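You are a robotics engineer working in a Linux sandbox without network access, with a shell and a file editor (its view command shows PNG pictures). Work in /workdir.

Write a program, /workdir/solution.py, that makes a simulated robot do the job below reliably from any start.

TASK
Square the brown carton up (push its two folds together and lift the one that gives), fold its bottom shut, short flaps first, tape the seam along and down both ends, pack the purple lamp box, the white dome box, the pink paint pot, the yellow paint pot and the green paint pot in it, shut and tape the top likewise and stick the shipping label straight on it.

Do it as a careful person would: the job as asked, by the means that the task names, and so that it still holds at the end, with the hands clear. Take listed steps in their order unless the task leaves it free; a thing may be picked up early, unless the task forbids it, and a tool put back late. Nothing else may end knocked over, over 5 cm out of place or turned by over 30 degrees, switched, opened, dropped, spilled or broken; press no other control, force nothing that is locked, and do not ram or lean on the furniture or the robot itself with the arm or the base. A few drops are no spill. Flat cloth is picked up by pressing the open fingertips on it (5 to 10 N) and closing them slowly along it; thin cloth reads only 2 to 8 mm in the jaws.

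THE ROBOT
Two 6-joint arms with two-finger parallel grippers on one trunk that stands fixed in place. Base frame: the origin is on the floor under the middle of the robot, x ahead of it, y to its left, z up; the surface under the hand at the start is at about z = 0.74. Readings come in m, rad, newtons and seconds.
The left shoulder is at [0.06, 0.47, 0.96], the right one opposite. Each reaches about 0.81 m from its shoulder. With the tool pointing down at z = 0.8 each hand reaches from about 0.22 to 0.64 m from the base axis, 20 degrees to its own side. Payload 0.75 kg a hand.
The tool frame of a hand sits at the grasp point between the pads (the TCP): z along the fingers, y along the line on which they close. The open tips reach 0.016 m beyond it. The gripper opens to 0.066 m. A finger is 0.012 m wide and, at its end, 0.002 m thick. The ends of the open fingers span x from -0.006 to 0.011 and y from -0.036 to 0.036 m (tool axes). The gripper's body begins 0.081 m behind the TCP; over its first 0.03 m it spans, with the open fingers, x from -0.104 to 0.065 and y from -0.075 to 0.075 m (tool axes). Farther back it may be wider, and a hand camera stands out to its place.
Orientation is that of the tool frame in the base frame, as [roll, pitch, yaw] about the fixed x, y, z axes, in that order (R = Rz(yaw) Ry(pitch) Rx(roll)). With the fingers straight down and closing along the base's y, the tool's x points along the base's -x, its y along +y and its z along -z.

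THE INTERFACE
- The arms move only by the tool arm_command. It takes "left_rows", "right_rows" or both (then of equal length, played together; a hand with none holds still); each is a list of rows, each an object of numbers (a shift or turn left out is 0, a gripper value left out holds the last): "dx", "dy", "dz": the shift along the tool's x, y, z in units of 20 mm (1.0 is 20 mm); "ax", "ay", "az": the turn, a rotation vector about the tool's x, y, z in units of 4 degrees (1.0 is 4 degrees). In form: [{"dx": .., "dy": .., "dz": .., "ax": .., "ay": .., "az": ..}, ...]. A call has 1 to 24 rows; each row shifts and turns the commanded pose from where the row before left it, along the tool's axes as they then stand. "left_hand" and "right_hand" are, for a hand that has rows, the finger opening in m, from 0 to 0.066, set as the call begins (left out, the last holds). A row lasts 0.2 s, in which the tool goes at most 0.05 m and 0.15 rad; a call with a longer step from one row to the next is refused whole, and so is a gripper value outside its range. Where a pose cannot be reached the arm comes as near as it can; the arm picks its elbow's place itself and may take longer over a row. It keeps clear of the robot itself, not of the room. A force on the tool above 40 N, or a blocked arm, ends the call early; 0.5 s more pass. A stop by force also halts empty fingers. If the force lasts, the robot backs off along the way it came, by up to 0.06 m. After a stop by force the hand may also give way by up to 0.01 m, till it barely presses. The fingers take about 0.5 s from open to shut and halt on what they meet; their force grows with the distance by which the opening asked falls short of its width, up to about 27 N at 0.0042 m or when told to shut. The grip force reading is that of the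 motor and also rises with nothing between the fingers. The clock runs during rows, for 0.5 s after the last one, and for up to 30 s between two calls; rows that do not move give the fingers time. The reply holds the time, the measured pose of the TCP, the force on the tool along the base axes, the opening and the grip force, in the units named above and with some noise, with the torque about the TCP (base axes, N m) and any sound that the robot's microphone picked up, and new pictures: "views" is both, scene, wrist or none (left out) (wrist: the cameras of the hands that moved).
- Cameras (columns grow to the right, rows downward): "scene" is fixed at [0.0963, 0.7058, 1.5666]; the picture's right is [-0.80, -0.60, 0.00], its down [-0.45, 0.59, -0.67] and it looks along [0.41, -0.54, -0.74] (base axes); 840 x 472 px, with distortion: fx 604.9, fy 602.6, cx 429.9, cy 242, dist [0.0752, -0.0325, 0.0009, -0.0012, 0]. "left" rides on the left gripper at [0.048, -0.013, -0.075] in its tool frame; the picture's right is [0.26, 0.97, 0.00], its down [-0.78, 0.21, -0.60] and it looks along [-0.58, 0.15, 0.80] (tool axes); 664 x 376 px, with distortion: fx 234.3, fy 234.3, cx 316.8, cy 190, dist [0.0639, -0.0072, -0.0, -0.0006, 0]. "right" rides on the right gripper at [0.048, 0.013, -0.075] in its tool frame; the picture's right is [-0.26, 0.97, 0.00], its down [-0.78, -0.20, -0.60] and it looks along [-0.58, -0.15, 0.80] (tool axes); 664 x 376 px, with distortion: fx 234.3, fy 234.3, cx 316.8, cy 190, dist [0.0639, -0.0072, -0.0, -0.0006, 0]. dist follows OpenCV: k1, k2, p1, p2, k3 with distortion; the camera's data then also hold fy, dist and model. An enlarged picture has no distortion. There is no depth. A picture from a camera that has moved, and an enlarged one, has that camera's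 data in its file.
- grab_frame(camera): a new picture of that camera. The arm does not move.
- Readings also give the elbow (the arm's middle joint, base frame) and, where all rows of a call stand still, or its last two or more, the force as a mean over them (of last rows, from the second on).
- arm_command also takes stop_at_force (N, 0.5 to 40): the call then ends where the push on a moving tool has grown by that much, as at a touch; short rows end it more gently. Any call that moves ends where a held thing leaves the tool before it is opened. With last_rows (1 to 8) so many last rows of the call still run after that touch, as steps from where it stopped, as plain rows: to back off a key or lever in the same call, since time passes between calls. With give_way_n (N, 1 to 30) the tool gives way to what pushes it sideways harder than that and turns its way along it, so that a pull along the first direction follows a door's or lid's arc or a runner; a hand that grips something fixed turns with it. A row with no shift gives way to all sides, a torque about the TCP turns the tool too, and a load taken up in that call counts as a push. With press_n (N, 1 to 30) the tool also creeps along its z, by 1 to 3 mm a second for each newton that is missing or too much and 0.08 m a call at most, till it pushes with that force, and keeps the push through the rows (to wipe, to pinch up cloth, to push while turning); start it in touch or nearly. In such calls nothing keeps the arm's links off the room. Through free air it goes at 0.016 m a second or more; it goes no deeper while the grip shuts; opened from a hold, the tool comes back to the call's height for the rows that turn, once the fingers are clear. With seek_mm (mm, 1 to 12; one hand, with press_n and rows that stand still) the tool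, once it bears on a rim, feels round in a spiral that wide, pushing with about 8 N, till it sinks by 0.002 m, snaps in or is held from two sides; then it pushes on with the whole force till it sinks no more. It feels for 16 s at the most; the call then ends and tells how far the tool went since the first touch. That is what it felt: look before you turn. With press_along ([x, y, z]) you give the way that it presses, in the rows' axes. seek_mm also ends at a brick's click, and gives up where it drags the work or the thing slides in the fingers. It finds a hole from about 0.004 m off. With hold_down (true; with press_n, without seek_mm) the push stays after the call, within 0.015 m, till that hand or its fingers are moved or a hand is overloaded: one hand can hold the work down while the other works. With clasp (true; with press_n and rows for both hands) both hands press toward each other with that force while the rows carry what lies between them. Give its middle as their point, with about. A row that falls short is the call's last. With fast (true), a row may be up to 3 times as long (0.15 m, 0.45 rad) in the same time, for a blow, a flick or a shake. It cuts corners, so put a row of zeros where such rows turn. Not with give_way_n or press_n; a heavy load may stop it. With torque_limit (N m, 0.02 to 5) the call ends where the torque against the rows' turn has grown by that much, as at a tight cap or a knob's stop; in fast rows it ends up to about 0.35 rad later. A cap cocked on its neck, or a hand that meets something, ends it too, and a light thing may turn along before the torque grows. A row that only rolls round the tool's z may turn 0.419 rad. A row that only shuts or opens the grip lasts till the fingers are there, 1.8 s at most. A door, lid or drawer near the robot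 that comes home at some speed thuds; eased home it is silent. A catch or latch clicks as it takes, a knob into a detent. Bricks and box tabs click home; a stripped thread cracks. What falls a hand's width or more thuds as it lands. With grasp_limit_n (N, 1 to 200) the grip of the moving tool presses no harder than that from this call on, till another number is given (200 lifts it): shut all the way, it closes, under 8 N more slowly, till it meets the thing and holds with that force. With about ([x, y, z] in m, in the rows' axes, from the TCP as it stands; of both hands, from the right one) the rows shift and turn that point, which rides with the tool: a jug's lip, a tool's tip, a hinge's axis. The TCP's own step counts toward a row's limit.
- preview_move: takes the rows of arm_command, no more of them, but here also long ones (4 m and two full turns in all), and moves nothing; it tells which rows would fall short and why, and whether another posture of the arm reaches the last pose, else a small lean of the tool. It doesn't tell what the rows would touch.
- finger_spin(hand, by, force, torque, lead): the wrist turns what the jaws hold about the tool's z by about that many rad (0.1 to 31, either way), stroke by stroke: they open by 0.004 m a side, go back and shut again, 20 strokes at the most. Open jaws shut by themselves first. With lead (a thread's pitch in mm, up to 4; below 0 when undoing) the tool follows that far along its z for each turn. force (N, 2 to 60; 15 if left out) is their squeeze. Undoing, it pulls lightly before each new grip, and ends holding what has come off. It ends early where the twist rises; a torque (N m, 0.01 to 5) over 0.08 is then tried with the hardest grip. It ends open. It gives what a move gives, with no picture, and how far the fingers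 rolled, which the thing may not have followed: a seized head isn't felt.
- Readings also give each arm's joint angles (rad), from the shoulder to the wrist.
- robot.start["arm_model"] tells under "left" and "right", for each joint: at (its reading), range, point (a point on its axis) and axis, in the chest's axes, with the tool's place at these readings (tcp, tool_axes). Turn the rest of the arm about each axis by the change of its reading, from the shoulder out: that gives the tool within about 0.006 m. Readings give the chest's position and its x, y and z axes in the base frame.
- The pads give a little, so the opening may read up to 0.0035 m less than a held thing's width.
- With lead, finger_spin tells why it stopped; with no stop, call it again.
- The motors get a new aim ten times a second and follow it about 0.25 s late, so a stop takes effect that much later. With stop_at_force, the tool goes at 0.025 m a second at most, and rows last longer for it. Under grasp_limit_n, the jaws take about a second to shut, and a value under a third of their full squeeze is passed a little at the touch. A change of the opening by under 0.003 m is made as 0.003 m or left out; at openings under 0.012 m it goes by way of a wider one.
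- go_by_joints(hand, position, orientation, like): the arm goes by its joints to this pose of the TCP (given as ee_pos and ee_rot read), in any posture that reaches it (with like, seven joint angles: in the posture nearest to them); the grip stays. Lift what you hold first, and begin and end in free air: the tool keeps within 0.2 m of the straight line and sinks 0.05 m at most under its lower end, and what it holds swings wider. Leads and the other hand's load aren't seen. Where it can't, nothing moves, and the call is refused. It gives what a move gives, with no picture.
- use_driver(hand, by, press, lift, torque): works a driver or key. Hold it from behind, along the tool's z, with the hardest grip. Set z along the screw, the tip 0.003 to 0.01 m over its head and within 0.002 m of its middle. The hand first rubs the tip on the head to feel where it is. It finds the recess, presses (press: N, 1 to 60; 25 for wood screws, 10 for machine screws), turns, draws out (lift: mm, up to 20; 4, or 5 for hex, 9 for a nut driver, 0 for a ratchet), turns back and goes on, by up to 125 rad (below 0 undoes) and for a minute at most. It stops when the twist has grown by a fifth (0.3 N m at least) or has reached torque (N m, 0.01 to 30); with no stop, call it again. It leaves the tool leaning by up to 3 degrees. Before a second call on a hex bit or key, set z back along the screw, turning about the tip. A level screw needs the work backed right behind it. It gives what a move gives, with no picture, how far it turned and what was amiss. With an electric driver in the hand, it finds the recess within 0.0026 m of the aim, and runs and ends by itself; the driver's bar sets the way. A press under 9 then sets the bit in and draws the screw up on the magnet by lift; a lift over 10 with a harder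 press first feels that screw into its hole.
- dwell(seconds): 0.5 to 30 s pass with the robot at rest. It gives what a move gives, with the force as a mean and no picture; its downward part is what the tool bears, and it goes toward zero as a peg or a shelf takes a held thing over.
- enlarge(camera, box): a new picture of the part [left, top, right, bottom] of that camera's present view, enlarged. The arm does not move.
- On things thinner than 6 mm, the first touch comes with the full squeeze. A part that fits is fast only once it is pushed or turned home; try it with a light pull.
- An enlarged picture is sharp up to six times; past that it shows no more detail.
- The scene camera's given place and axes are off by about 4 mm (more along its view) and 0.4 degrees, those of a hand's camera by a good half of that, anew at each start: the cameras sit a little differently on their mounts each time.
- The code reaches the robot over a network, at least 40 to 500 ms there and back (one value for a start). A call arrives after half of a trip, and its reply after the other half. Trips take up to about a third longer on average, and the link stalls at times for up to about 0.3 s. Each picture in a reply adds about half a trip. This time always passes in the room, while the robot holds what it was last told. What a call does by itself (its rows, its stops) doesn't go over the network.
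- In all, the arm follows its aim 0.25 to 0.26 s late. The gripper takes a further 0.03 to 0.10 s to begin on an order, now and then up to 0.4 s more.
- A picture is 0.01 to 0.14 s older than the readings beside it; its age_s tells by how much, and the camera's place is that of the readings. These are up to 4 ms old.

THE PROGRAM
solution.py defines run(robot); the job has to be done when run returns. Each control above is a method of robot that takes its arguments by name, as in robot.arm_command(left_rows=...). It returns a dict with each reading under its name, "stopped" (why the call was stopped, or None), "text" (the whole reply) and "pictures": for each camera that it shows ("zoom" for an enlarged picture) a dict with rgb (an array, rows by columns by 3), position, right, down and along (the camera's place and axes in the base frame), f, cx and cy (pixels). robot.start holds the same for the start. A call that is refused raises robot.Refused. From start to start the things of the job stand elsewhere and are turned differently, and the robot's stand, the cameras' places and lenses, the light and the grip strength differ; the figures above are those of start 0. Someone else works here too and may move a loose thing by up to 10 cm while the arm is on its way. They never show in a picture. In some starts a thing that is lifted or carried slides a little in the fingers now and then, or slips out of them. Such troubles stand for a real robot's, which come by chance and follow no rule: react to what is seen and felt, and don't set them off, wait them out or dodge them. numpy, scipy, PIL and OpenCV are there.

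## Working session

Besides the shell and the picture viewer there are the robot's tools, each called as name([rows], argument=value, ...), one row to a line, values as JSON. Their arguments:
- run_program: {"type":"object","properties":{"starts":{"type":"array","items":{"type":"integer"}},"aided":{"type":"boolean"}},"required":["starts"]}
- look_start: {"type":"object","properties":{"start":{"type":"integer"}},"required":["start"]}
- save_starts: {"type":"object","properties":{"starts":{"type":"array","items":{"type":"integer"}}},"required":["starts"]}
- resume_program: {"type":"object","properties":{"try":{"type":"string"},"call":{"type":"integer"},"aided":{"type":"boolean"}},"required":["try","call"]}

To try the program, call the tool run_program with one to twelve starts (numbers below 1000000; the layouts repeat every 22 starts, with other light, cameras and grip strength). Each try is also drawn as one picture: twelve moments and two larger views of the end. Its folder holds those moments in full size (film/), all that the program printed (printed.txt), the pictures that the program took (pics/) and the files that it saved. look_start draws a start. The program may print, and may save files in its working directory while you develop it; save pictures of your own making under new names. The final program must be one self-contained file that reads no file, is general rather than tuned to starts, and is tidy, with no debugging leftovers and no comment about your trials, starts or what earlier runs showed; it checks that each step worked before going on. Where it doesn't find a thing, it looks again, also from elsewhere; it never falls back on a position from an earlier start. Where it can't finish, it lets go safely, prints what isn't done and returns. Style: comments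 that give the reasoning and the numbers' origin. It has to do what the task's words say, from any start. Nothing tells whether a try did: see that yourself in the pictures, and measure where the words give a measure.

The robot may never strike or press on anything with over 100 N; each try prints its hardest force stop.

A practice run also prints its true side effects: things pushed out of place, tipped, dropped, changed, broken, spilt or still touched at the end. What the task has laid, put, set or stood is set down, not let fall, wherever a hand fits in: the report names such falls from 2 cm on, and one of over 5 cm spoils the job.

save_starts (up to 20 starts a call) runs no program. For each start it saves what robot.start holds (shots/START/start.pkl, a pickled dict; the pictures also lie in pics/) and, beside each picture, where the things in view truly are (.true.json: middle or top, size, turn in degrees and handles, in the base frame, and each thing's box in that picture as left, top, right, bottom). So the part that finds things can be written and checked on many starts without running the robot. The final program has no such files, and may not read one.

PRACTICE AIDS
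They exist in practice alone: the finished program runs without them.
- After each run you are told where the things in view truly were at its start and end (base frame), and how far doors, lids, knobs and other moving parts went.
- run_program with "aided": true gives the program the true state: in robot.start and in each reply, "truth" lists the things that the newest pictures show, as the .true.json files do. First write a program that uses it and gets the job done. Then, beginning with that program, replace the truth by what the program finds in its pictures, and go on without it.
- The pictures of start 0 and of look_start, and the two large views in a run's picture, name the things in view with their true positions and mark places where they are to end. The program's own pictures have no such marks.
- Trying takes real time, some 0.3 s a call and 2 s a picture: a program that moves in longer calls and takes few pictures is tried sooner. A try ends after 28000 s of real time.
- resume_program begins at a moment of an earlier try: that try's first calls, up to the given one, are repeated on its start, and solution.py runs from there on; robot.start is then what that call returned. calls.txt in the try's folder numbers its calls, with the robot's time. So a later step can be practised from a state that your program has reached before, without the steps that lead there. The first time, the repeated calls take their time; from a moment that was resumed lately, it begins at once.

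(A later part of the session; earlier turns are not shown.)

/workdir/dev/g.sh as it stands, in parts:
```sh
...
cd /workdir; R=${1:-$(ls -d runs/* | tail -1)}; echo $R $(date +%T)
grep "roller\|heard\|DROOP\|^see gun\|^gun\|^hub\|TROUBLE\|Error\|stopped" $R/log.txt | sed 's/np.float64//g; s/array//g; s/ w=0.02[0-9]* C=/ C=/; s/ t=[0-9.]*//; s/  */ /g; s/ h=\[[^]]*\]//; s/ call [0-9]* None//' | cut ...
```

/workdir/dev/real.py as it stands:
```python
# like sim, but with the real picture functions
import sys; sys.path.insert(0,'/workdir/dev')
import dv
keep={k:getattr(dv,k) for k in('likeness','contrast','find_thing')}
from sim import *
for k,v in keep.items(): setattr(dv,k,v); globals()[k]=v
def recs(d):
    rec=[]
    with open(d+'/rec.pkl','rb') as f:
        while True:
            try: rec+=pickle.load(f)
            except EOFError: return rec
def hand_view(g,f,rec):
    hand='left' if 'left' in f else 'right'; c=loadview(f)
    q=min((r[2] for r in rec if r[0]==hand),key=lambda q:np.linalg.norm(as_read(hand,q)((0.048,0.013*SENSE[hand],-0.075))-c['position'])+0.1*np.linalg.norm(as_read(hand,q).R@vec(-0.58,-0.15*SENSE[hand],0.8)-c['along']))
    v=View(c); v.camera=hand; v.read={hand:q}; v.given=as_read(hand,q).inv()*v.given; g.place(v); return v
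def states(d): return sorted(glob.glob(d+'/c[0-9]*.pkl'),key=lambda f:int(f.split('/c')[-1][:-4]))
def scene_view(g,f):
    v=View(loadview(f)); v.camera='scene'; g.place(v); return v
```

```bash
cd /workdir; for R in runs/100_* runs/09[5-9]_*; do echo "## $R"; grep -E "SAW label|HELD label gripped|HELD label lifted|^label" $R/log.txt | sed 's/np.float64//g; s/array//g' | cut -c1-150; done 2>/dev/null | head -120
```

```text
## runs/100_start43
   SAW label 563 [-4.1 -0.5  0. ] err (([-3.5, -1.2,  0. ]), (0.0))
   HELD label gripped n=567/567 w=0.0022 in tool=[ 5. 22. 55.] tilt=0 yaw=-87.0
   HELD label lifted n=569/569 w=0.0 in tool=[ 4. -9. 59.] tilt=38 yaw=-87.0
label (([  0., -39.,   1.]), ((0.003950236513633987), (1.463644462375998)))
## runs/100_start45
   SAW label 579 [ 2.  -1.3  0. ] err (([ 1.5, -1.7,  0. ]), (0.1))
   HELD label gripped n=586/586 w=0.0 in tool=[  2. -15.  51.] tilt=0 yaw=-89.0
   HELD label lifted n=588/588 w=0.0 in tool=[ 3. 11. 52.] tilt=38 yaw=-89.0
label (([ 7., 40.,  1.]), ((0.007158910531638176), (0.21363858258901605)))
## runs/100_start47
   SAW label 571 [3.1 0.2 0. ] err (([3.2, 0.3, 0. ]), (0.2))
   HELD label gripped n=578/578 w=0.0 in tool=[  5. -18.  48.] tilt=0 yaw=-80.0
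   HELD label lifted n=580/580 w=0.0 in tool=[ 5. 10. 53.] tilt=45 yaw=-80.0
label (([ 3., 45.,  1.]), ((0.0039725171358978096), (0.40855052597237257)))
## runs/100_start48
   SAW label 675 [ 6.5 -3.   0. ] err (([ 5.5, -3.2,  0. ]), (0.8))
   HELD label gripped n=680/680 w=0.0 in tool=[ 8. 13. 46.] tilt=0 yaw=-88.0
   HELD label lifted n=682/682 w=0.0 in tool=[  9. -14.  50.] tilt=39 yaw=-88.0
label (([ 6., 39.,  1.]), ((0.007697977211903378), (0.9388340673380672)))
## runs/100_start49
   SAW label 605 [ 2.7 -1.9  0. ] err (([ 5.4, -2.1,  0. ]), (1.2))
   HELD label gripped n=611/611 w=0.0016 in tool=[ 7. 14. 46.] tilt=0 yaw=-93.0
   HELD label lifted n=613/613 w=0.0001 in tool=[  5. -13.  48.] tilt=39 yaw=-94.0
label (([ 7., 44.,  1.]), ((0.0068007352543677235), (0.46343425094104035)))
## runs/100_start50
   SAW label 538 [8.5 3.5 0. ] err (([7.5, 3.1, 0. ]), (0.5))
   HELD label gripped n=543/543 w=0.0061 in tool=[  5. -15.  43.] tilt=0 yaw=-74.0
   SAW label 559 [7.1 3.1 0. ] err (([6.5, 2. , 0. ]), (0.6))
   HELD label gripped n=563/563 w=0.0001 in tool=[  3. -15.  45.] tilt=0 yaw=-75.0
   HELD label lifted n=565/565 w=0.0001 in tool=[ 3. 11. 49.] tilt=39 yaw=-74.0
label (([12., 42.,  1.]), ((0.012020815280171314), (0.3107883045805856)))
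## runs/100_start52
## runs/100_start53
   SAW label 592 [2.5 0.5 0. ] err (([ 2.5, -1.7,  0. ]), (0.2))
   HELD label gripped n=599/599 w=0.0 in tool=[ 5. 13. 49.] tilt=0 yaw=-119.0
   HELD label lifted n=601/601 w=0.0 in tool=[  6. -12.  51.] tilt=38 yaw=-119.0
label (([  7., -42.,   1.]), ((0.007500000000000002), (1.0076473777523234)))
## runs/100_start54
## runs/100_start55
   SAW label 632 [ 9. -2.  0.] err (([ 9. , -2.2,  0. ]), (0.0))
   HELD label gripped n=637/637 w=0.0056 in tool=[ 5. 16. 42.] tilt=0 yaw=-90.0
   HELD label lifted n=639/639 w=0.0 in tool=[  6. -11.  46.] tilt=39 yaw=-90.0
label (([11., 42.,  1.]), ((0.010746118955674165), (0.04548461854374988)))
## runs/100_start57
   SAW label 549 [ 8.3 -0.8  0. ] err (([ 9.3, -2.2,  0. ]), (0.3))
   HELD label gripped n=556/556 w=0.0002 in tool=[ 7. 14. 43.] tilt=0 yaw=-90.0
   HELD label lifted n=558/558 w=0.0 in tool=[  7. -13.  45.] tilt=39 yaw=-90.0
label (([11., 41.,  1.]), ((0.011402824010488212), (0.3415514020358782)))
## runs/100_start58
## runs/095_start20
   SAW label 605 [1.5 0.  0. ] err (([ 1.8, -0.7,  0. ]), (0.5))
   HELD label gripped n=612/612 w=0.0 in tool=[  3. -14.  50.] tilt=0 yaw=-68.0
   HELD label lifted n=614/614 w=0.0 in tool=[ 4. 11. 52.] tilt=38 yaw=-68.0
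label (([ 3., 44.,  1.]), ((0.0032474340394536053), (0.43772817271139297)))
## runs/095_start23
## runs/095_start25
   SAW label 567 None err None
   SAW label 579 None err None
   SAW label 591 None err None
   SAW label 603 [-0.2 -0.4  0. ] err (([-0.3,  0.1,  0. ]), (1.6))
   HELD label gripped n=607/607 w=0.0 in tool=[  4. -19.  50.] tilt=0 yaw=-78.0
   HELD label lifted n=609/609 w=0.0 in tool=[ 3. 11. 56.] tilt=44 yaw=-79.0
label (([ 4., 49.,  1.]), ((0.006670832032063173), (1.5222174809942401)))
## runs/095_start26
   SAW label 543 [-1.5 -3.5  0. ] err (([-2.1, -4.1,  0. ]), (0.7))
   HELD label gripped n=551/551 w=0.0031 in tool=[ 8. 18. 53.] tilt=0 yaw=-88.0
   HELD label lifted n=553/553 w=0.0003 in tool=[  9. -14.  57.] tilt=39 yaw=-88.0
label (([ 2., 43.,  1.]), ((0.0016193051245773698), (0.8942046576677153)))
## runs/095_start27
   SAW label 574 [-0.  1.  0.] err (([2.2, 0. , 0. ]), (0.9))
   HELD label gripped n=580/580 w=0.002 in tool=[ 4. 15. 49.] tilt=0 yaw=-93.0
   HELD label lifted n=582/582 w=0.0 in tool=[  3. -13.  52.] tilt=39 yaw=-93.0
label (([ 5., 45.,  1.]), ((0.005385164807134509), (0.1244707458282147)))
## runs/095_start28
   SAW label 530 None err None
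   SAW label 544 [0.8 0.5 0. ] err (([ 0.1, -0.5,  0. ]), (0.2))
   HELD label gripped n=552/552 w=0.0002 in tool=[  3. -18.  51.] tilt=0 yaw=-73.0
   HELD label lifted n=554/554 w=0.0 in tool=[ 2. 11. 56.] tilt=45 yaw=-74.0
label (([ 7., 40.,  1.]), ((0.007826237921249264), (0.7695789912243057)))
## runs/095_start32
   SAW label 516 [ 2.8 -0.9  0. ] err (([ 4.4, -1.5,  0. ]), (0.0))
   HELD label gripped n=523/523 w=0.0015 in tool=[ 6. 17. 49.] tilt=0 yaw=-89.0
   HELD label lifted n=525/525 w=0.0002 in tool=[  7. -12.  52.] tilt=39 yaw=-90.0
label (([ 5., 40.,  1.]), ((0.00582953089180127), (0.1304180665524391)))
## runs/095_start33
   SAW label 529 [-3.  -0.1  0. ] err (([-2.9, -1.5,  0. ]), (0.3))
   HELD label gripped n=537/537 w=0.0013 in tool=[ 8. 16. 55.] tilt=0 yaw=-89.0
   HELD label lifted n=539/539 w=0.0 in tool=[  8. -12.  57.] tilt=38 yaw=-89.0
label (([ 2., 42.,  1.]), ((0.0020615528128088323), (0.27652864575352915)))
## runs/095_start34
   SAW label 545 [-6.5  0.5  0. ] err (([-6.8, -0.4,  0. ]), (0.1))
   HELD label gripped n=550/550 w=0.0029 in tool=[ -8. -22.  55.] tilt=1 yaw=-82.0
   HELD label lifted n=552/552 w=0.0003 in tool=[-6. 11. 59.] tilt=38 yaw=-84.0
label (([ -4., -42.,   1.]), ((0.004031128874149278), (3.010159428744715)))
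## runs/095_start37
## runs/095_start38
   SAW label 510 [-7. -1.  0.] err (([-5.8, -2.9,  0. ]), (0.7))
   HELD label gripped n=517/517 w=0.0031 in tool=[ 8. 22. 58.] tilt=0 yaw=-89.0
   HELD label lifted n=519/519 w=0.0 in tool=[  8. -12.  62.] tilt=39 yaw=-89.0
label (([-3., 43.,  1.]), ((0.003201562118716422), (0.4605560285361892)))
## runs/095_start39
   SAW label 505 [-2. -3.  0.] err (([-4.4, -1.6,  0. ]), (0.8))
   HELD label gripped n=509/509 w=0.0032 in tool=[ 5. 19. 55.] tilt=0 yaw=-71.0
   HELD label lifted n=511/511 w=0.0004 in tool=[  5. -11.  58.] tilt=39 yaw=-71.0
label (([ 1., 43.,  1.]), ((0.0009324984712416948), (0.3079437066197184)))
## runs/096_start23
## runs/097_start23
## runs/098_start23
## runs/099_start37
   SAW label 614 [1.  1.5 0. ] err (([0.9, 0.2, 0. ]), (0.1))
   HELD label gripped n=618/618 w=0.0015 in tool=[  3. -16.  50.] tilt=0 yaw=-64.0
   HELD label lifted n=620/620 w=0.0 in tool=[ 4. 11. 54.] tilt=39 yaw=-64.0
label (([ 8., 43.,  1.]), ((0.0076741801383705096), (0.05473108931118034)))
## runs/099_start40
   SAW label 563 [-1.8 -0.1  0. ] err (([-2.6, -0.6,  0. ]), (0.6))
   HELD label gripped n=567/567 w=0.0002 in tool=[ 6. 16. 53.] tilt=0 yaw=-90.0
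   HELD label lifted n=569/569 w=0.0 in tool=[  5. -10.  55.] tilt=38 yaw=-90.0
label (([ 4., 45.,  1.]), ((0.004099458936692659), (0.011077380986400364)))
## runs/099_start41
```

```bash
cd /workdir; for s in 57 48; do R=$(ls -d runs/100_*start$s); echo "## $R"; grep -nE -B12 -A6 "^TROUBLE" $R/log.txt | sed 's/np.float64//g; s/array//g' | cut -c1-230 | head -90; done
```

```text
## runs/100_start57
1-ties [3, 4, 6, 5, 7] 0.6583253390403433 [0.87 0.8  0.7  0.82 0.68 0.58 0.85 0.74 0.67 0.83 0.67 0.6  0.77]
2-ties 0.22147689596047962 [-0.0013 -0.0024 -0.0032  0.0181  0.0131 -0.0344 -0.0018 -0.0011 -0.0003  0.0014 -0.0003 -0.0003 -0.0041  0.0018  0.0011  0.0166  0.008   0.0048 -0.0665  0.0211  0.0631  0.0017  0.0015  0.0013
3-  0.0004  0.0011  0.0024 -0.0011 -0.0024 -0.0017  0.0001  0.0002  0.0024  0.0003  0.0043  0.0034 -0.0059 -0.0022 -0.0545]
4-=== 0 square n 25 clock 63.7
5-   SAW n=26 d=0.000 moved=1 mid=[ 0.425 -0.003  0.747] open=2.0  no truth
6-SAVED square_0_0 after call 28
7-squaring 0.015 0.015 21.0 0.7 3.085415534615679
8-SAVED cleared after call 28
9-   SAW n=33 d=0.007 moved=1 mid=[ 0.425 -0.004  0.747] open=2.0  | err=[ 0.2 -1.5 -0. ] [ 0.  -0.  -0.2] true open=2 
10-   SAW n=36 d=0.009 moved=13 mid=[0.43  0.003 0.747] open=2.0  | err=[ 1.  -1.2 -0. ] [ 0. -0.  0.] true open=2 
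11-rest ((0.016714601792661505), (17.66187991844234))
12:TROUBLE 36 the right hand cannot reach [0.443 0.011 0.769] square:221 slide_flat:94 <genexpr>:94 solve:50
13-[trouble] n=36 t=118.0
14-   l p=[0.39  0.163 0.765] e=[5 0 5] a=[-0.5 -0.9 -0.1] F=[ 5 -2  2] w=0.0 eq=[-0.4 -0.6 -0.1 -0.2 -0.2 -0.3] q=[0.71 0.58 1.8  0.14 0.61 0.97]
15-   r p=[0.431 0.001 0.767] e=[1 4 9] a=[ 0.7 -0.3  0.3] F=[-8 -8 10] w=0.0 eq=[ 0.1 -0.7 -0.4  0.5  0.3 -0.5] q=[ 0.91  0.87  1.25 -0.04  0.64 -2.57]
16-   CARTON  n=36: c=[0.431, 0.091, 0.742] yaw=-87.0 tilt=0 Bb=0 Fb=0 Lb=0 Bt=0 Ft=0 Lt=0 Bw=178 Lw=2
17-   SAW n=44 d=0.000 moved=4 mid=[ 0.433 -0.     0.747] open=2.0  no truth
18-SAVED square_0_1 after call 46
## runs/100_start48
28-rest ((0.014220725749545129), (5.7877113401237485))
29-   SAW n=77 d=0.017 moved=14 mid=[ 0.413 -0.078  0.756] open=7.8  | err=[-5.6 -7.7  8.6] [ 0.   0.  -0.1] true open=2 
30-rest ((0.010703652826449363), (2.7673019821707525))
31-squaring 0.0 0.0 0.0 0.1 6.503044289761829
32-SAVED cleared after call 77
33-SAVED flat after call 77
34-   SAW n=81 d=0.027 moved=6 mid=[ 0.415 -0.074  0.752] open=5.6  | err=[-3.6 -3.1  5.3] [ 0.  -0.  -0.2] true open=2 
35-feel {'left': (0.0, (0.9), [-7.8, 6.0, 7.0]), 'right': (0.0, (-0.3), [-4.2, -2.9, 10.3])}
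36-feel {'left': ((2.1), (0.9), [-9.1, 7.4, 8.9]), 'right': ((3.3), (-0.2), [-8.7, -7.1, 20.3])}
37-height -1.17 0.745245847537872 [-3.4, 3.9, 2.4]
38-height -0.6 0.7448504927099941 [-5.3, 7.4, 6.1]
39-flat 0.3855957709558089 [-0.3, 0.2, -3.5]
40:TROUBLE 90 a fingertip missed its fold square:226 open_up:183 break_open:162
41-[trouble] n=90 t=272.8
42-   l p=[0.414 0.123 0.763] e=[1 0 1] a=[-0.1  0.4  0.2] F=[ 0  0 -4] w=0.0 eq=[-0.2  0.1 -0.4  0.1  0.6  0.2] q=[ 0.63  0.68  1.68  0.66  0.63 -1.51]
43-   r p=[ 0.404 -0.247  0.795] e=[-2  0 -2] a=[-0.2  0.2 -0.3] F=[ 0  0 -2] w=0.0661 eq=[ 0.1  0.2  0.3  0.1 -0.4  0.2] q=[ 0.4   0.42  2.02  0.64  0.63 -0.08]
44-   CARTON  n=90: (old) c=[0.457, -0.002, 0.742] yaw=-104.0 tilt=0 Bb=0 Lb=0 Rb=-0 Bt=0 Lt=0 Rt=-0 Bw=178 Lw=2 Rw=2
45-   SAW n=97 d=0.029 moved=14 mid=[ 0.412 -0.092  0.754] open=6.4  no truth
46-SAVED square_0_1 after call 99
--
351-  carry dome right -40 0.0 2.55
352-  carry dome right -35 0.0 2.1
353-  carry dome right -35 0.0 2.1
354-  carry dome right -30 0.0 2.16
355-  carry dome right -30 0.0 2.16
356-  carry dome right -25 0.0 2.03
357-  carry dome right -25 0.0 2.03
358-  carry dome right -20 0.0 2.28
359-  carry dome right -20 0.0 2.28
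360-  carry dome right -15 0.0 9.45
361-  carry dome right -15 0.0 9.45
362-   SAW dome 347 [31.5 -3.2  0. ] err (([-10. ,   1.1,   0. ]), (2.8))
363:TROUBLE 347 the dome was moved pack:152 carry:112 pick_up:70 see_thing:258
364-[trouble] n=347 t=978.3
365-   l p=[0.365 0.412 1.094] e=[-5  2  2] a=[-0.2  0.   0.1] F=[ 1  0 -1] w=0.0661 eq=[-0.2 -1.   0.5  0.2  0.5 -0.1] q=[ 0.2  -0.32  1.81  0.    1.41 -0.  ]
366-   r p=[ 0.39  -0.488  0.843] e=[-2  2  0] a=[0.  0.2 0.1] F=[1 0 3] w=0.0661 eq=[ 0.2 -0.2  0.5  0.  -0.1  0. ] q=[-0.26  0.23  2.11  0.41  0.96 -2.13]
367-   CARTON  n=347: c=[0.454, 0.061, 0.792] yaw=-41.0 tilt=90 Bt=-40 Ft=-43 Lt=0 Rt=3 Bw=92 Rw=88
368-   SAW n=352 d=0.010 moved=0 mid=[ 0.395 -0.006  0.793] open=89.0 f1=-43 b1=-41 | err=[ 1.2 -0.3  0.9] [-0.1 -0.   0.3] true open=89 -43 -41
369-   ROUND dome 354 moved [27. -0.  0.] true [23. -2.  0.]
```

```bash
cd /workdir; R=$(ls -d runs/100_*start48); sed -n 4,100p $R/log.txt | grep -v "^  carry" | sed 's/np.float64//g; s/array//g' | cut -c1-210; R=$(ls -d runs/100_*start57); sed -n 17,60p $R/log.txt | grep -v "^  carry" | sed 's/np.float64//g; s/array//g' | cut -c1-210; grep -n "stopped\|force" $R/log.txt | head
```

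```text
ties [2, 4, 7, 4] 0.601949276642117 [0.64 0.85 0.71 0.83 0.55 0.28 0.85 0.71 0.54 0.65 0.66 0.54 0.77]
ties 0.3500527800850089 [-0.0262  0.0034 -0.0114  0.0573  0.062  -0.0467  0.0015  0.0027  0.0005  0.      0.0003 -0.0016 -0.0022  0.0003  0.0003  0.0075  0.0024 -0.0017  0.0009  0.0098  0.0356  0.0017  0.0007 -
  0.0021 -0.0001  0.0033 -0.0028  0.0018  0.0009 -0.0019  0.0067  0.0034 -0.0037 -0.0117  0.0009  0.0029  0.0057 -0.0201]
=== 0 square n 49 clock 159.9
   SAW n=50 d=0.008 moved=1 mid=[ 0.433 -0.083  0.747] open=2.0  no truth
SAVED square_0_0 after call 52
squaring -0.015 0.015 14.0 0.4 3.497932275085965
clear lamp [ 0.3496 -0.3374  0.756 ] [ 0.3145 -0.365   0.756 ] 0.1786225021230252
   SAW lamp 55 [-0.3 -1.4  0. ] err (([ 4.1, -1.2,  0. ]), (0.3))
   HELD lamp gripped n=57/57 w=0.035 in tool=[ 4.  4. 18.] tilt=0 yaw=105.0
   SAW lamp 58 [-1.  -2.5  0. ] err (([ 4.1, -2.7,  0. ]), (0.6))
   HELD lamp lifted n=59/59 w=0.035 in tool=[ 4.  4. 18.] tilt=0 yaw=105.0
   HELD lamp over n=60/60 w=0.035 in tool=[ 6.  3. 19.] tilt=0 yaw=59.0
   HELD lamp placed n=66/66 w=0.035 in tool=[ 6.  2. 18.] tilt=1 yaw=60.0 deck=[-300.  -10.   -2.]
placed high lamp 0.2
SAVED cleared after call 68
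   SAW n=71 d=0.013 moved=1 mid=[ 0.432 -0.082  0.747] open=2.0  | err=[ 0.2  2.  -0. ] [ 0.  -0.   0.4] true open=2 
   SAW n=74 d=0.026 moved=6 mid=[ 0.423 -0.07   0.747] open=2.0  | err=[-0.9  3.1 -0. ] [0.  0.  0.4] true open=2 
rest ((0.014220725749545129), (5.7877113401237485))
   SAW n=77 d=0.017 moved=14 mid=[ 0.413 -0.078  0.756] open=7.8  | err=[-5.6 -7.7  8.6] [ 0.   0.  -0.1] true open=2 
rest ((0.010703652826449363), (2.7673019821707525))
squaring 0.0 0.0 0.0 0.1 6.503044289761829
SAVED cleared after call 77
SAVED flat after call 77
   SAW n=81 d=0.027 moved=6 mid=[ 0.415 -0.074  0.752] open=5.6  | err=[-3.6 -3.1  5.3] [ 0.  -0.  -0.2] true open=2 
feel {'left': (0.0, (0.9), [-7.8, 6.0, 7.0]), 'right': (0.0, (-0.3), [-4.2, -2.9, 10.3])}
feel {'left': ((2.1), (0.9), [-9.1, 7.4, 8.9]), 'right': ((3.3), (-0.2), [-8.7, -7.1, 20.3])}
height -1.17 0.745245847537872 [-3.4, 3.9, 2.4]
height -0.6 0.7448504927099941 [-5.3, 7.4, 6.1]
flat 0.3855957709558089 [-0.3, 0.2, -3.5]
TROUBLE 90 a fingertip missed its fold square:226 open_up:183 break_open:162
[trouble] n=90 t=272.8
   l p=[0.414 0.123 0.763] e=[1 0 1] a=[-0.1  0.4  0.2] F=[ 0  0 -4] w=0.0 eq=[-0.2  0.1 -0.4  0.1  0.6  0.2] q=[ 0.63  0.68  1.68  0.66  0.63 -1.51]
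   r p=[ 0.404 -0.247  0.795] e=[-2  0 -2] a=[-0.2  0.2 -0.3] F=[ 0  0 -2] w=0.0661 eq=[ 0.1  0.2  0.3  0.1 -0.4  0.2] q=[ 0.4   0.42  2.02  0.64  0.63 -0.08]
   CARTON  n=90: (old) c=[0.457, -0.002, 0.742] yaw=-104.0 tilt=0 Bb=0 Lb=0 Rb=-0 Bt=0 Lt=0 Rt=-0 Bw=178 Lw=2 Rw=2
   SAW n=97 d=0.029 moved=14 mid=[ 0.412 -0.092  0.754] open=6.4  no truth
SAVED square_0_1 after call 99
squaring 0.03 0.015 7.0 0.4 2.74586464983406
SAVED cleared after call 99
   SAW n=103 d=0.026 moved=2 mid=[ 0.412 -0.093  0.754] open=6.9  | err=[-6.2 -4.6  7.2] [ 0.   0.  -0.1] true open=2 
   SAW n=106 d=0.006 moved=8 mid=[ 0.446 -0.073  0.747] open=2.0  | err=[ 1.   0.4 -0. ] [0.  0.  0.2] true open=2 
rest ((0.006699776907584464), (0.9691296601013185))
   SAW n=109 d=0.005 moved=3 mid=[ 0.444 -0.075  0.747] open=2.0  | err=[ 1.3  0.7 -0. ] [0.  0.  0.1] true open=2 
rest ((0.0029677997329862816), (0.09997426386961306))
squaring 0.0 0.0 0.0 0.4 1.3346113196901521
SAVED cleared after call 109
SAVED flat after call 109
   SAW n=113 d=0.008 moved=0 mid=[ 0.444 -0.075  0.747] open=2.0  | err=[ 1.1  0.8 -0. ] [ 0.  -0.   0.3] true open=2 
feel {'left': (0.0, (0.6), [-6.4, 5.5, 5.5]), 'right': (0.0, (0.3), [-1.6, -1.2, 7.5])}
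feel {'left': ((2.4), (0.4), [-8.5, 6.7, 9.6]), 'right': ((2.7), (-0.6), [-6.0, -3.9, 12.7])}
feel {'left': ((2.4), (1.0), [-7.9, 7.1, 9.7]), 'right': ((3.7), (-0.6), [-10.0, -4.3, 13.1])}
height -0.05 0.744630452627361 [-4.3, 4.5, 1.7]
flat 0.40549431578225703 [-1.6, 11.7, -2.0]
[lifted] n=121 t=341.2
   l p=[0.418 0.135 0.76 ] e=[ 6 17 -7] a=[1.7 0.4 0.6] F=[ 4 11 -4] w=0.0 eq=[-1.7  0.4  0.4 -2.3  0.4  0.8] q=[ 0.63  0.65  1.75  0.64  0.53 -1.37]
   r p=[ 0.462 -0.25   0.792] e=[  5 -21  -5] a=[-1.8 -0.4 -0.8] F=[  6 -14  -2] w=0.0661 eq=[-2.  -0.   0.7 -2.3 -0.5  0.2] q=[ 0.34  0.58  1.73  0.51  0.82 -0.14]
   CARTON  n=121: (old) c=[0.457, -0.002, 0.742] yaw=-104.0 tilt=0 Bb=0 Lb=0 Rb=-0 Bt=0 Lt=0 Rt=-0 Bw=173 Lw=7 Rw=7
nearer 0.006948163285047215
[21] n=122 t=343.3
   l p=[0.418 0.133 0.76 ] e=[ 3  9 -3] a=[1.  0.3 0.1] F=[-1  9  4] w=0.0 eq=[-1.   0.2  0.1 -1.5  0.5  0.5] q=[ 0.62  0.65  1.76  0.73  0.53 -1.46]
   r p=[ 0.462 -0.247  0.832] e=[  2 -11  -2] a=[-1.  -0.4 -0.5] F=[ 6 -7 -1] w=0.0661 eq=[-1.1 -0.4  0.7 -1.2 -0.4 -0.1] q=[ 0.31  0.5   1.73  0.61  0.91 -0.2 ]
   CARTON  n=122: (old) c=[0.457, -0.002, 0.742] yaw=-104.0 tilt=0 Bb=0 Lb=0 Rb=-0 Bt=0 Lt=0 Rt=-0 Bw=159 Lw=21 Rw=21
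[90] n=125 t=350.8
   l p=[0.429 0.082 0.76 ] e=[6 8 1] a=[ 0.5 -0.1  0.6] F=[-5 12  7] w=0.0 eq=[-1.  -0.3  0.1 -1.2 -0.2  0.7] q=[ 0.61  0.76  1.75  1.56  0.59 -2.21]
   r p=[ 0.455 -0.158  0.947] e=[ 3  2 15] a=[ 1.3 -1.4 -0.9] F=[-4 -3 13] w=0.0644 eq=[-0.  -1.5 -0.2  0.7 -0.4  0.4] q=[ 0.41  0.4   1.59  0.83  1.08 -0.08]
   CARTON  n=125: (old) c=[0.457, -0.002, 0.742] yaw=-104.0 tilt=0 Bb=0 Lb=0 Rb=-0 Bt=0 Lt=0 Rt=-0 Bw=90 Lw=90 Rw=90
[135] n=130 t=364.5
   l p=[0.372 0.41  1.09 ] e=[ 1  0 -2] a=[0.  0.2 0.4] F=[ 4 -1  2] w=0.0 eq=[ 0.   0.4 -0.1 -0.1 -0.1  0.4] q=[ 0.2  -0.29  1.8  -0.    1.4   0.01]
   r p=[ 0.446 -0.04   0.896] e=[ 2  0 11] a=[ 0.7 -0.7 -0.5] F=[-6 -7 11] w=0.0655 eq=[-0.1 -1.1 -0.   0.  -0.   0.4] q=[0.67 0.63 1.3  0.63 0.95 0.26]
   CARTON  n=130: (old) c=[0.457, -0.002, 0.742] yaw=-104.0 tilt=0 Bb=0 Fb=0 Rb=-0 Bt=0 Ft=0 Rt=-0 Bw=45 Lw=135 Rw=135
[108] n=132 t=386.2
   l p=[0.371 0.411 1.092] e=[0 1 0] a=[-0.  -0.1  0.5] F=[ 2 -1  0] w=0.0 eq=[-0.1 -0.   0.1 -0.1 -0.2  0.4] q=[ 0.2  -0.3   1.8  -0.    1.4   0.01]
   r p=[ 0.449 -0.107  0.935] e=[-3  0 -2] a=[-0.2  0.2  0.1] F=[6 4 0] w=0.0658 eq=[ 0.2 -0.1  0.6 -0.1 -0.2 -0. ] q=[0.56 0.47 1.44 0.64 1.04 0.16]
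   CARTON  n=132: (old) c=[0.457, -0.002, 0.742] yaw=-104.0 tilt=0 Bb=0 Fb=0 Rb=-0 Bt=0 Ft=0 Rt=-0 Bw=68 Lw=112 Rw=112
   SAW n=135 d=0.002 moved=10 mid=[ 0.448 -0.066  0.829] open=93.5  | err=[ 1.5 -0.4  0.1] [0.3 0.  0.1] true open=94 
=== 1 stand_up -1 n 135 clock 393.3
   SAW n=136 d=0.002 moved=0 mid=[ 0.448 -0.066  0.829] open=93.6  | err=[ 1.5 -0.2  0.1] [0.3 0.  0.1] true open=94 
SAVED stand_up-1_0_0 after call 138
  turn left ('back', -1) 6.81 1 [ 0.0068 -0.      0.0721] [-0.6428  0.     -0.766 ]
  turn left ('back', -1) 7.34 0.5 [ 0.0068 -0.      0.0721] [-0.6428  0.     -0.766 ]
  turn left ('back', -1) 6.59 2 [ 0.0068 -0.      0.0721] [-0.6428  0.     -0.766 ]
stand left 6.594583647070333
   SAW n=141 d=0.002 moved=0 mid=[ 0.448 -0.066  0.829] open=93.6  | err=[ 1.6 -0.2  0.5] [0.  0.1 0.2] true open=94 
[pinched] n=143 t=408.2
   l p=[ 0.325 -0.069  0.917] e=[ 0 -2  1] a=[-0.   0.1 -0.4] F=[-2  4  4] w=0.0025 eq=[-0.1 -0.1 -0.3 -0.3 -0.5 -0.1] q=[ 1.34  0.73  1.71 -2.26  1.07  1.05]
   r p=[ 0.173 -0.76   1.09 ] e=[-3  3 -1] a=[ 0.2  0.5 -0. ] F=[ 2 -2  1] w=0.0658 eq=[-0.1 -0.5  0.6 -0.3  0.2 -0.1] q=[-1.2  -0.31  1.81 -0.01  1.4  -0.  ]
   CARTON  n=143: c=[0.452, -0.072, 0.742] yaw=-84.0 tilt=0 Bb=2 Fb=0 Lb=0 Rb=-0 Bt=0 Bw=87 Lw=93 Rw=93
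[turned] n=145 t=415.8
   l p=[0.448 0.036 1.018] e=[ 1 -1 -1] a=[0.1 0.5 0.1] F=[ 6 -6 -1] w=0.0025 eq=[-0.1  0.6 -0.9  0.3  0.7 -0.1] q=[ 0.85  0.35  1.38 -0.01  0.72  0.02]
   r p=[ 0.172 -0.76   1.09 ] e=[-3  3 -1] a=[ 0.1  0.4 -0. ] F=[ 0 -1  1] w=0.0658 eq=[-0.1 -0.7  0.8 -0.3  0.2 -0.1] q=[-1.2  -0.31  1.81 -0.01  1.4  -0.  ]
   CARTON  n=145: c=[0.328, -0.083, 0.885] yaw=-48.0 tilt=87 Bb=-2 Fb=0 Lb=0 Rb=-0 Bt=0 Bw=89 Lw=91 Rw=91
   SAW n=44 d=0.000 moved=4 mid=[ 0.433 -0.     0.747] open=2.0  no truth
SAVED square_0_1 after call 46
squaring -0.015 0.015 14.0 0.7 3.1668926454685176
SAVED cleared after call 46
   SAW n=49 d=0.009 moved=0 mid=[ 0.433 -0.001  0.747] open=2.0  | err=[ 0.4 -1.7 -0. ] [ 0.  -0.  -0.2] true open=2 
   SAW n=52 d=0.012 moved=4 mid=[0.42  0.012 0.747] open=2.0  | err=[ 1.1 -1.2 -0. ] [0. 0. 0.] true open=2 
rest ((0.008550715789178447), (4.0244668257013485))
   SAW n=55 d=0.009 moved=2 mid=[0.418 0.013 0.747] open=2.0  | err=[ 1.1 -1.7 -0. ] [ 0.  -0.  -0.1] true open=2 
rest ((0.0031182650104104727), (1.7945278889381155))
squaring 0.0 0.0 0.0 0.7 1.6599766548016908
SAVED cleared after call 55
SAVED flat after call 55
   SAW n=60 d=0.010 moved=1 mid=[0.418 0.014 0.747] open=2.0  | err=[ 1.3 -1.1 -0. ] [0.  0.  0.1] true open=2 
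feel {'left': (0.0, (0.9), [-6.1, 4.4, 9.7]), 'right': (0.0, (-1.4), [-4.9, -2.3, 3.4])}
feel {'left': ((2.1), (0.4), [-10.5, 8.0, 17.1]), 'right': ((4.4), (-2.1), [-6.5, -4.8, 8.5])}
height -0.76 0.7451888838048878 [-4.5, 4.9, 4.9]
flat 0.407534015720574 [-1.8, 9.6, -2.5]
[lifted] n=67 t=185.9
   l p=[0.358 0.216 0.759] e=[-3 11 -6] a=[1.2 0.9 0.1] F=[ 0 12  0] w=0.0 eq=[-0.9  0.3  0.9 -1.6 -0.   0.6] q=[ 0.55  0.45  2.19 -2.11 -0.35  1.41]
   r p=[ 0.464 -0.159  0.79 ] e=[ 14 -26  -6] a=[-2.1 -0.7 -1.2] F=[ 12 -12  -2] w=0.0661 eq=[-2.6  0.1  0.4 -2.6 -0.   0.1] q=[ 0.52  0.71  1.47  0.46  0.92 -0.04]
   CARTON  n=67: c=[0.399, 0.097, 0.742] yaw=-74.0 tilt=0 Bb=0 Fb=0 Lb=0 Bt=0 Ft=0 Lt=0 Bw=173 Lw=7
nearer 0.005582160229748445
[21] n=68 t=187.9
   l p=[0.36  0.213 0.759] e=[-2  7 -4] a=[0.9 0.6 0.3] F=[-2 10  5] w=0.0 eq=[-0.6  0.1  0.6 -1.6  0.1  1.2] q=[ 0.54  0.46  2.19 -1.99 -0.35  1.3 ]
   r p=[ 0.463 -0.159  0.828] e=[  7 -15  -4] a=[-1.5 -0.3 -0.5] F=[ 6 -6 -2] w=0.0661 eq=[-1.4  0.1  0.1 -1.8  0.2  0.1] q=[ 0.48  0.65  1.48  0.56  1.   -0.1 ]
   CARTON  n=68: c=[0.401, 0.093, 0.743] yaw=-75.0 tilt=0 Bb=0 Fb=0 Lb=0 Bt=0 Ft=0 Lt=0 Bw=160 Lw=20
   call 71 stopped in row 7 (left hand): the force on the tool passed its limit at 40 N (the readings are from after the stop); the commanded pose is now the measured one ['stopped in row 7 (left hand): the for
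[90] n=74 t=198.2
   l p=[0.392 0.118 0.758] e=[ 3  8 -3] a=[0.8 0.2 1. ] F=[-4 16 10] w=0.0 eq=[-0.8 -0.1  0.5  0.   0.6 -0.2] q=[ 0.62  0.65  2.03 -1.13 -0.53  0.57]
   r p=[ 0.456 -0.116  0.945] e=[ 5  1 17] a=[ 1.8 -1.2 -1. ] F=[ 0 -2 18] w=0.0643 eq=[-0.4 -1.4 -0.4  1.1 -0.2  0.2] q=[ 0.47  0.52  1.39  0.81  1.19 -0.09]
   CARTON  n=74: c=[0.435, -0.008, 0.745] yaw=-77.0 tilt=2 Bb=0 Fb=0 Lb=0 Bt=0 Ft=0 Lt=0 Bw=89 Lw=91
[135] n=80 t=213.1
   l p=[0.088 0.637 1.038] e=[ 0 -3  0] a=[-0.6 -0.  -0.2] F=[1 2 1] w=0.0 eq=[-0.1 -0.2  0.   0.2  0.7 -0.4] q=[-1.4  -0.8   2.3   0.    1.41 -0.01]
   r p=[ 0.43  -0.006  0.895] e=[ 5 -3 13] a=[ 0.8 -0.8 -0.5] F=[-4 -8 11] w=0.0655 eq=[-0.6 -1.4  0.3  0.1  0.1 -0.2] q=[0.73 0.72 1.14 0.62 1.06 0.22]
   CARTON  n=80: c=[0.435, -0.022, 0.742] yaw=-76.0 tilt=0 Bb=0 Fb=0 Lb=0 Bt=0 Ft=0 Lt=0 Bw=45 Lw=135
[108] n=82 t=234.4
   l p=[0.087 0.636 1.038] e=[-1 -4 -1] a=[-0.6 -0.1 -0.1] F=[1 1 0] w=0.0 eq=[-0.2 -0.5  0.2  0.2  0.8 -0.4] q=[-1.4  -0.81  2.3   0.    1.41 -0.01]
   r p=[ 0.443 -0.068  0.934] e=[-1 -1 -1] a=[-0.1  0.4  0. ] F=[ 6  5 -1] w=0.0661 eq=[-0.1  0.1  0.1  0.1  0.3 -0. ] q=[0.61 0.58 1.26 0.63 1.15 0.13]
   CARTON  n=82: c=[0.438, -0.028, 0.742] yaw=-76.0 tilt=0 Bb=0 Fb=0 Lb=0 Bt=0 Ft=0 Lt=0 Bw=68 Lw=112
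   SAW n=85 d=0.002 moved=8 mid=[ 0.432 -0.026  0.829] open=94.5  | err=[ 0.9 -1.6  0.5] [-0.1 -0.2  0.3] true open=94 
=== 1 stand_up -1 n 85 clock 239.0
   SAW n=86 d=0.002 moved=0 mid=[ 0.432 -0.026  0.829] open=94.6  | err=[ 0.8 -1.7  0.5] [-0.1 -0.2  0.3] true open=94 
SAVED stand_up-1_0_0 after call 88
  turn left ('back', -1) 6.68 1 [ 0.0068 -0.      0.0721] [-0.6428  0.     -0.766 ]
43:   call 71 stopped in row 7 (left hand): the force on the tool passed its limit at 40 N (the readings are from after the stop); the commanded pose is now the measured one ['stopped in row 7 (left hand): the force on the tool passed its limit at 40 N (the readings are from after the stop); the commanded pose is now the measured one']
```

```bash
cd /workdir/dev; cat t_sv.py; python t_sv.py 100_start48/see074 100_start48/see077 100_start48/see081 100_start48/see097 2>&1 | tail
```

```text
from real import *
ims=[]
for f in sys.argv[1:]:
    (v,),c0,free,c,T,n,(s,)=pickle.load(open('/workdir/runs/'+f+'.pkl','rb'))
    row,col=grid(*[(np.arange(512)-256)/s.focal/2]*2); uv=v.project(s.eye(np.c_[col,row,0*row+1])).reshape(512,512,2).astype(np.float32)
    rgb=cv2.remap(v.rgb,uv,None,cv2.INTER_LINEAR); rgb=np.clip(255*(rgb/255)**0.7,0,255).astype(np.uint8)
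    m=cv2.resize((np.dstack([s.card,s.draw(c.slabs()),1-s.known])*255).astype(np.uint8),(512,512))
    ims+=[rgb[90:430,100:420],m[90:430,100:420]]
show(ims,4)
```

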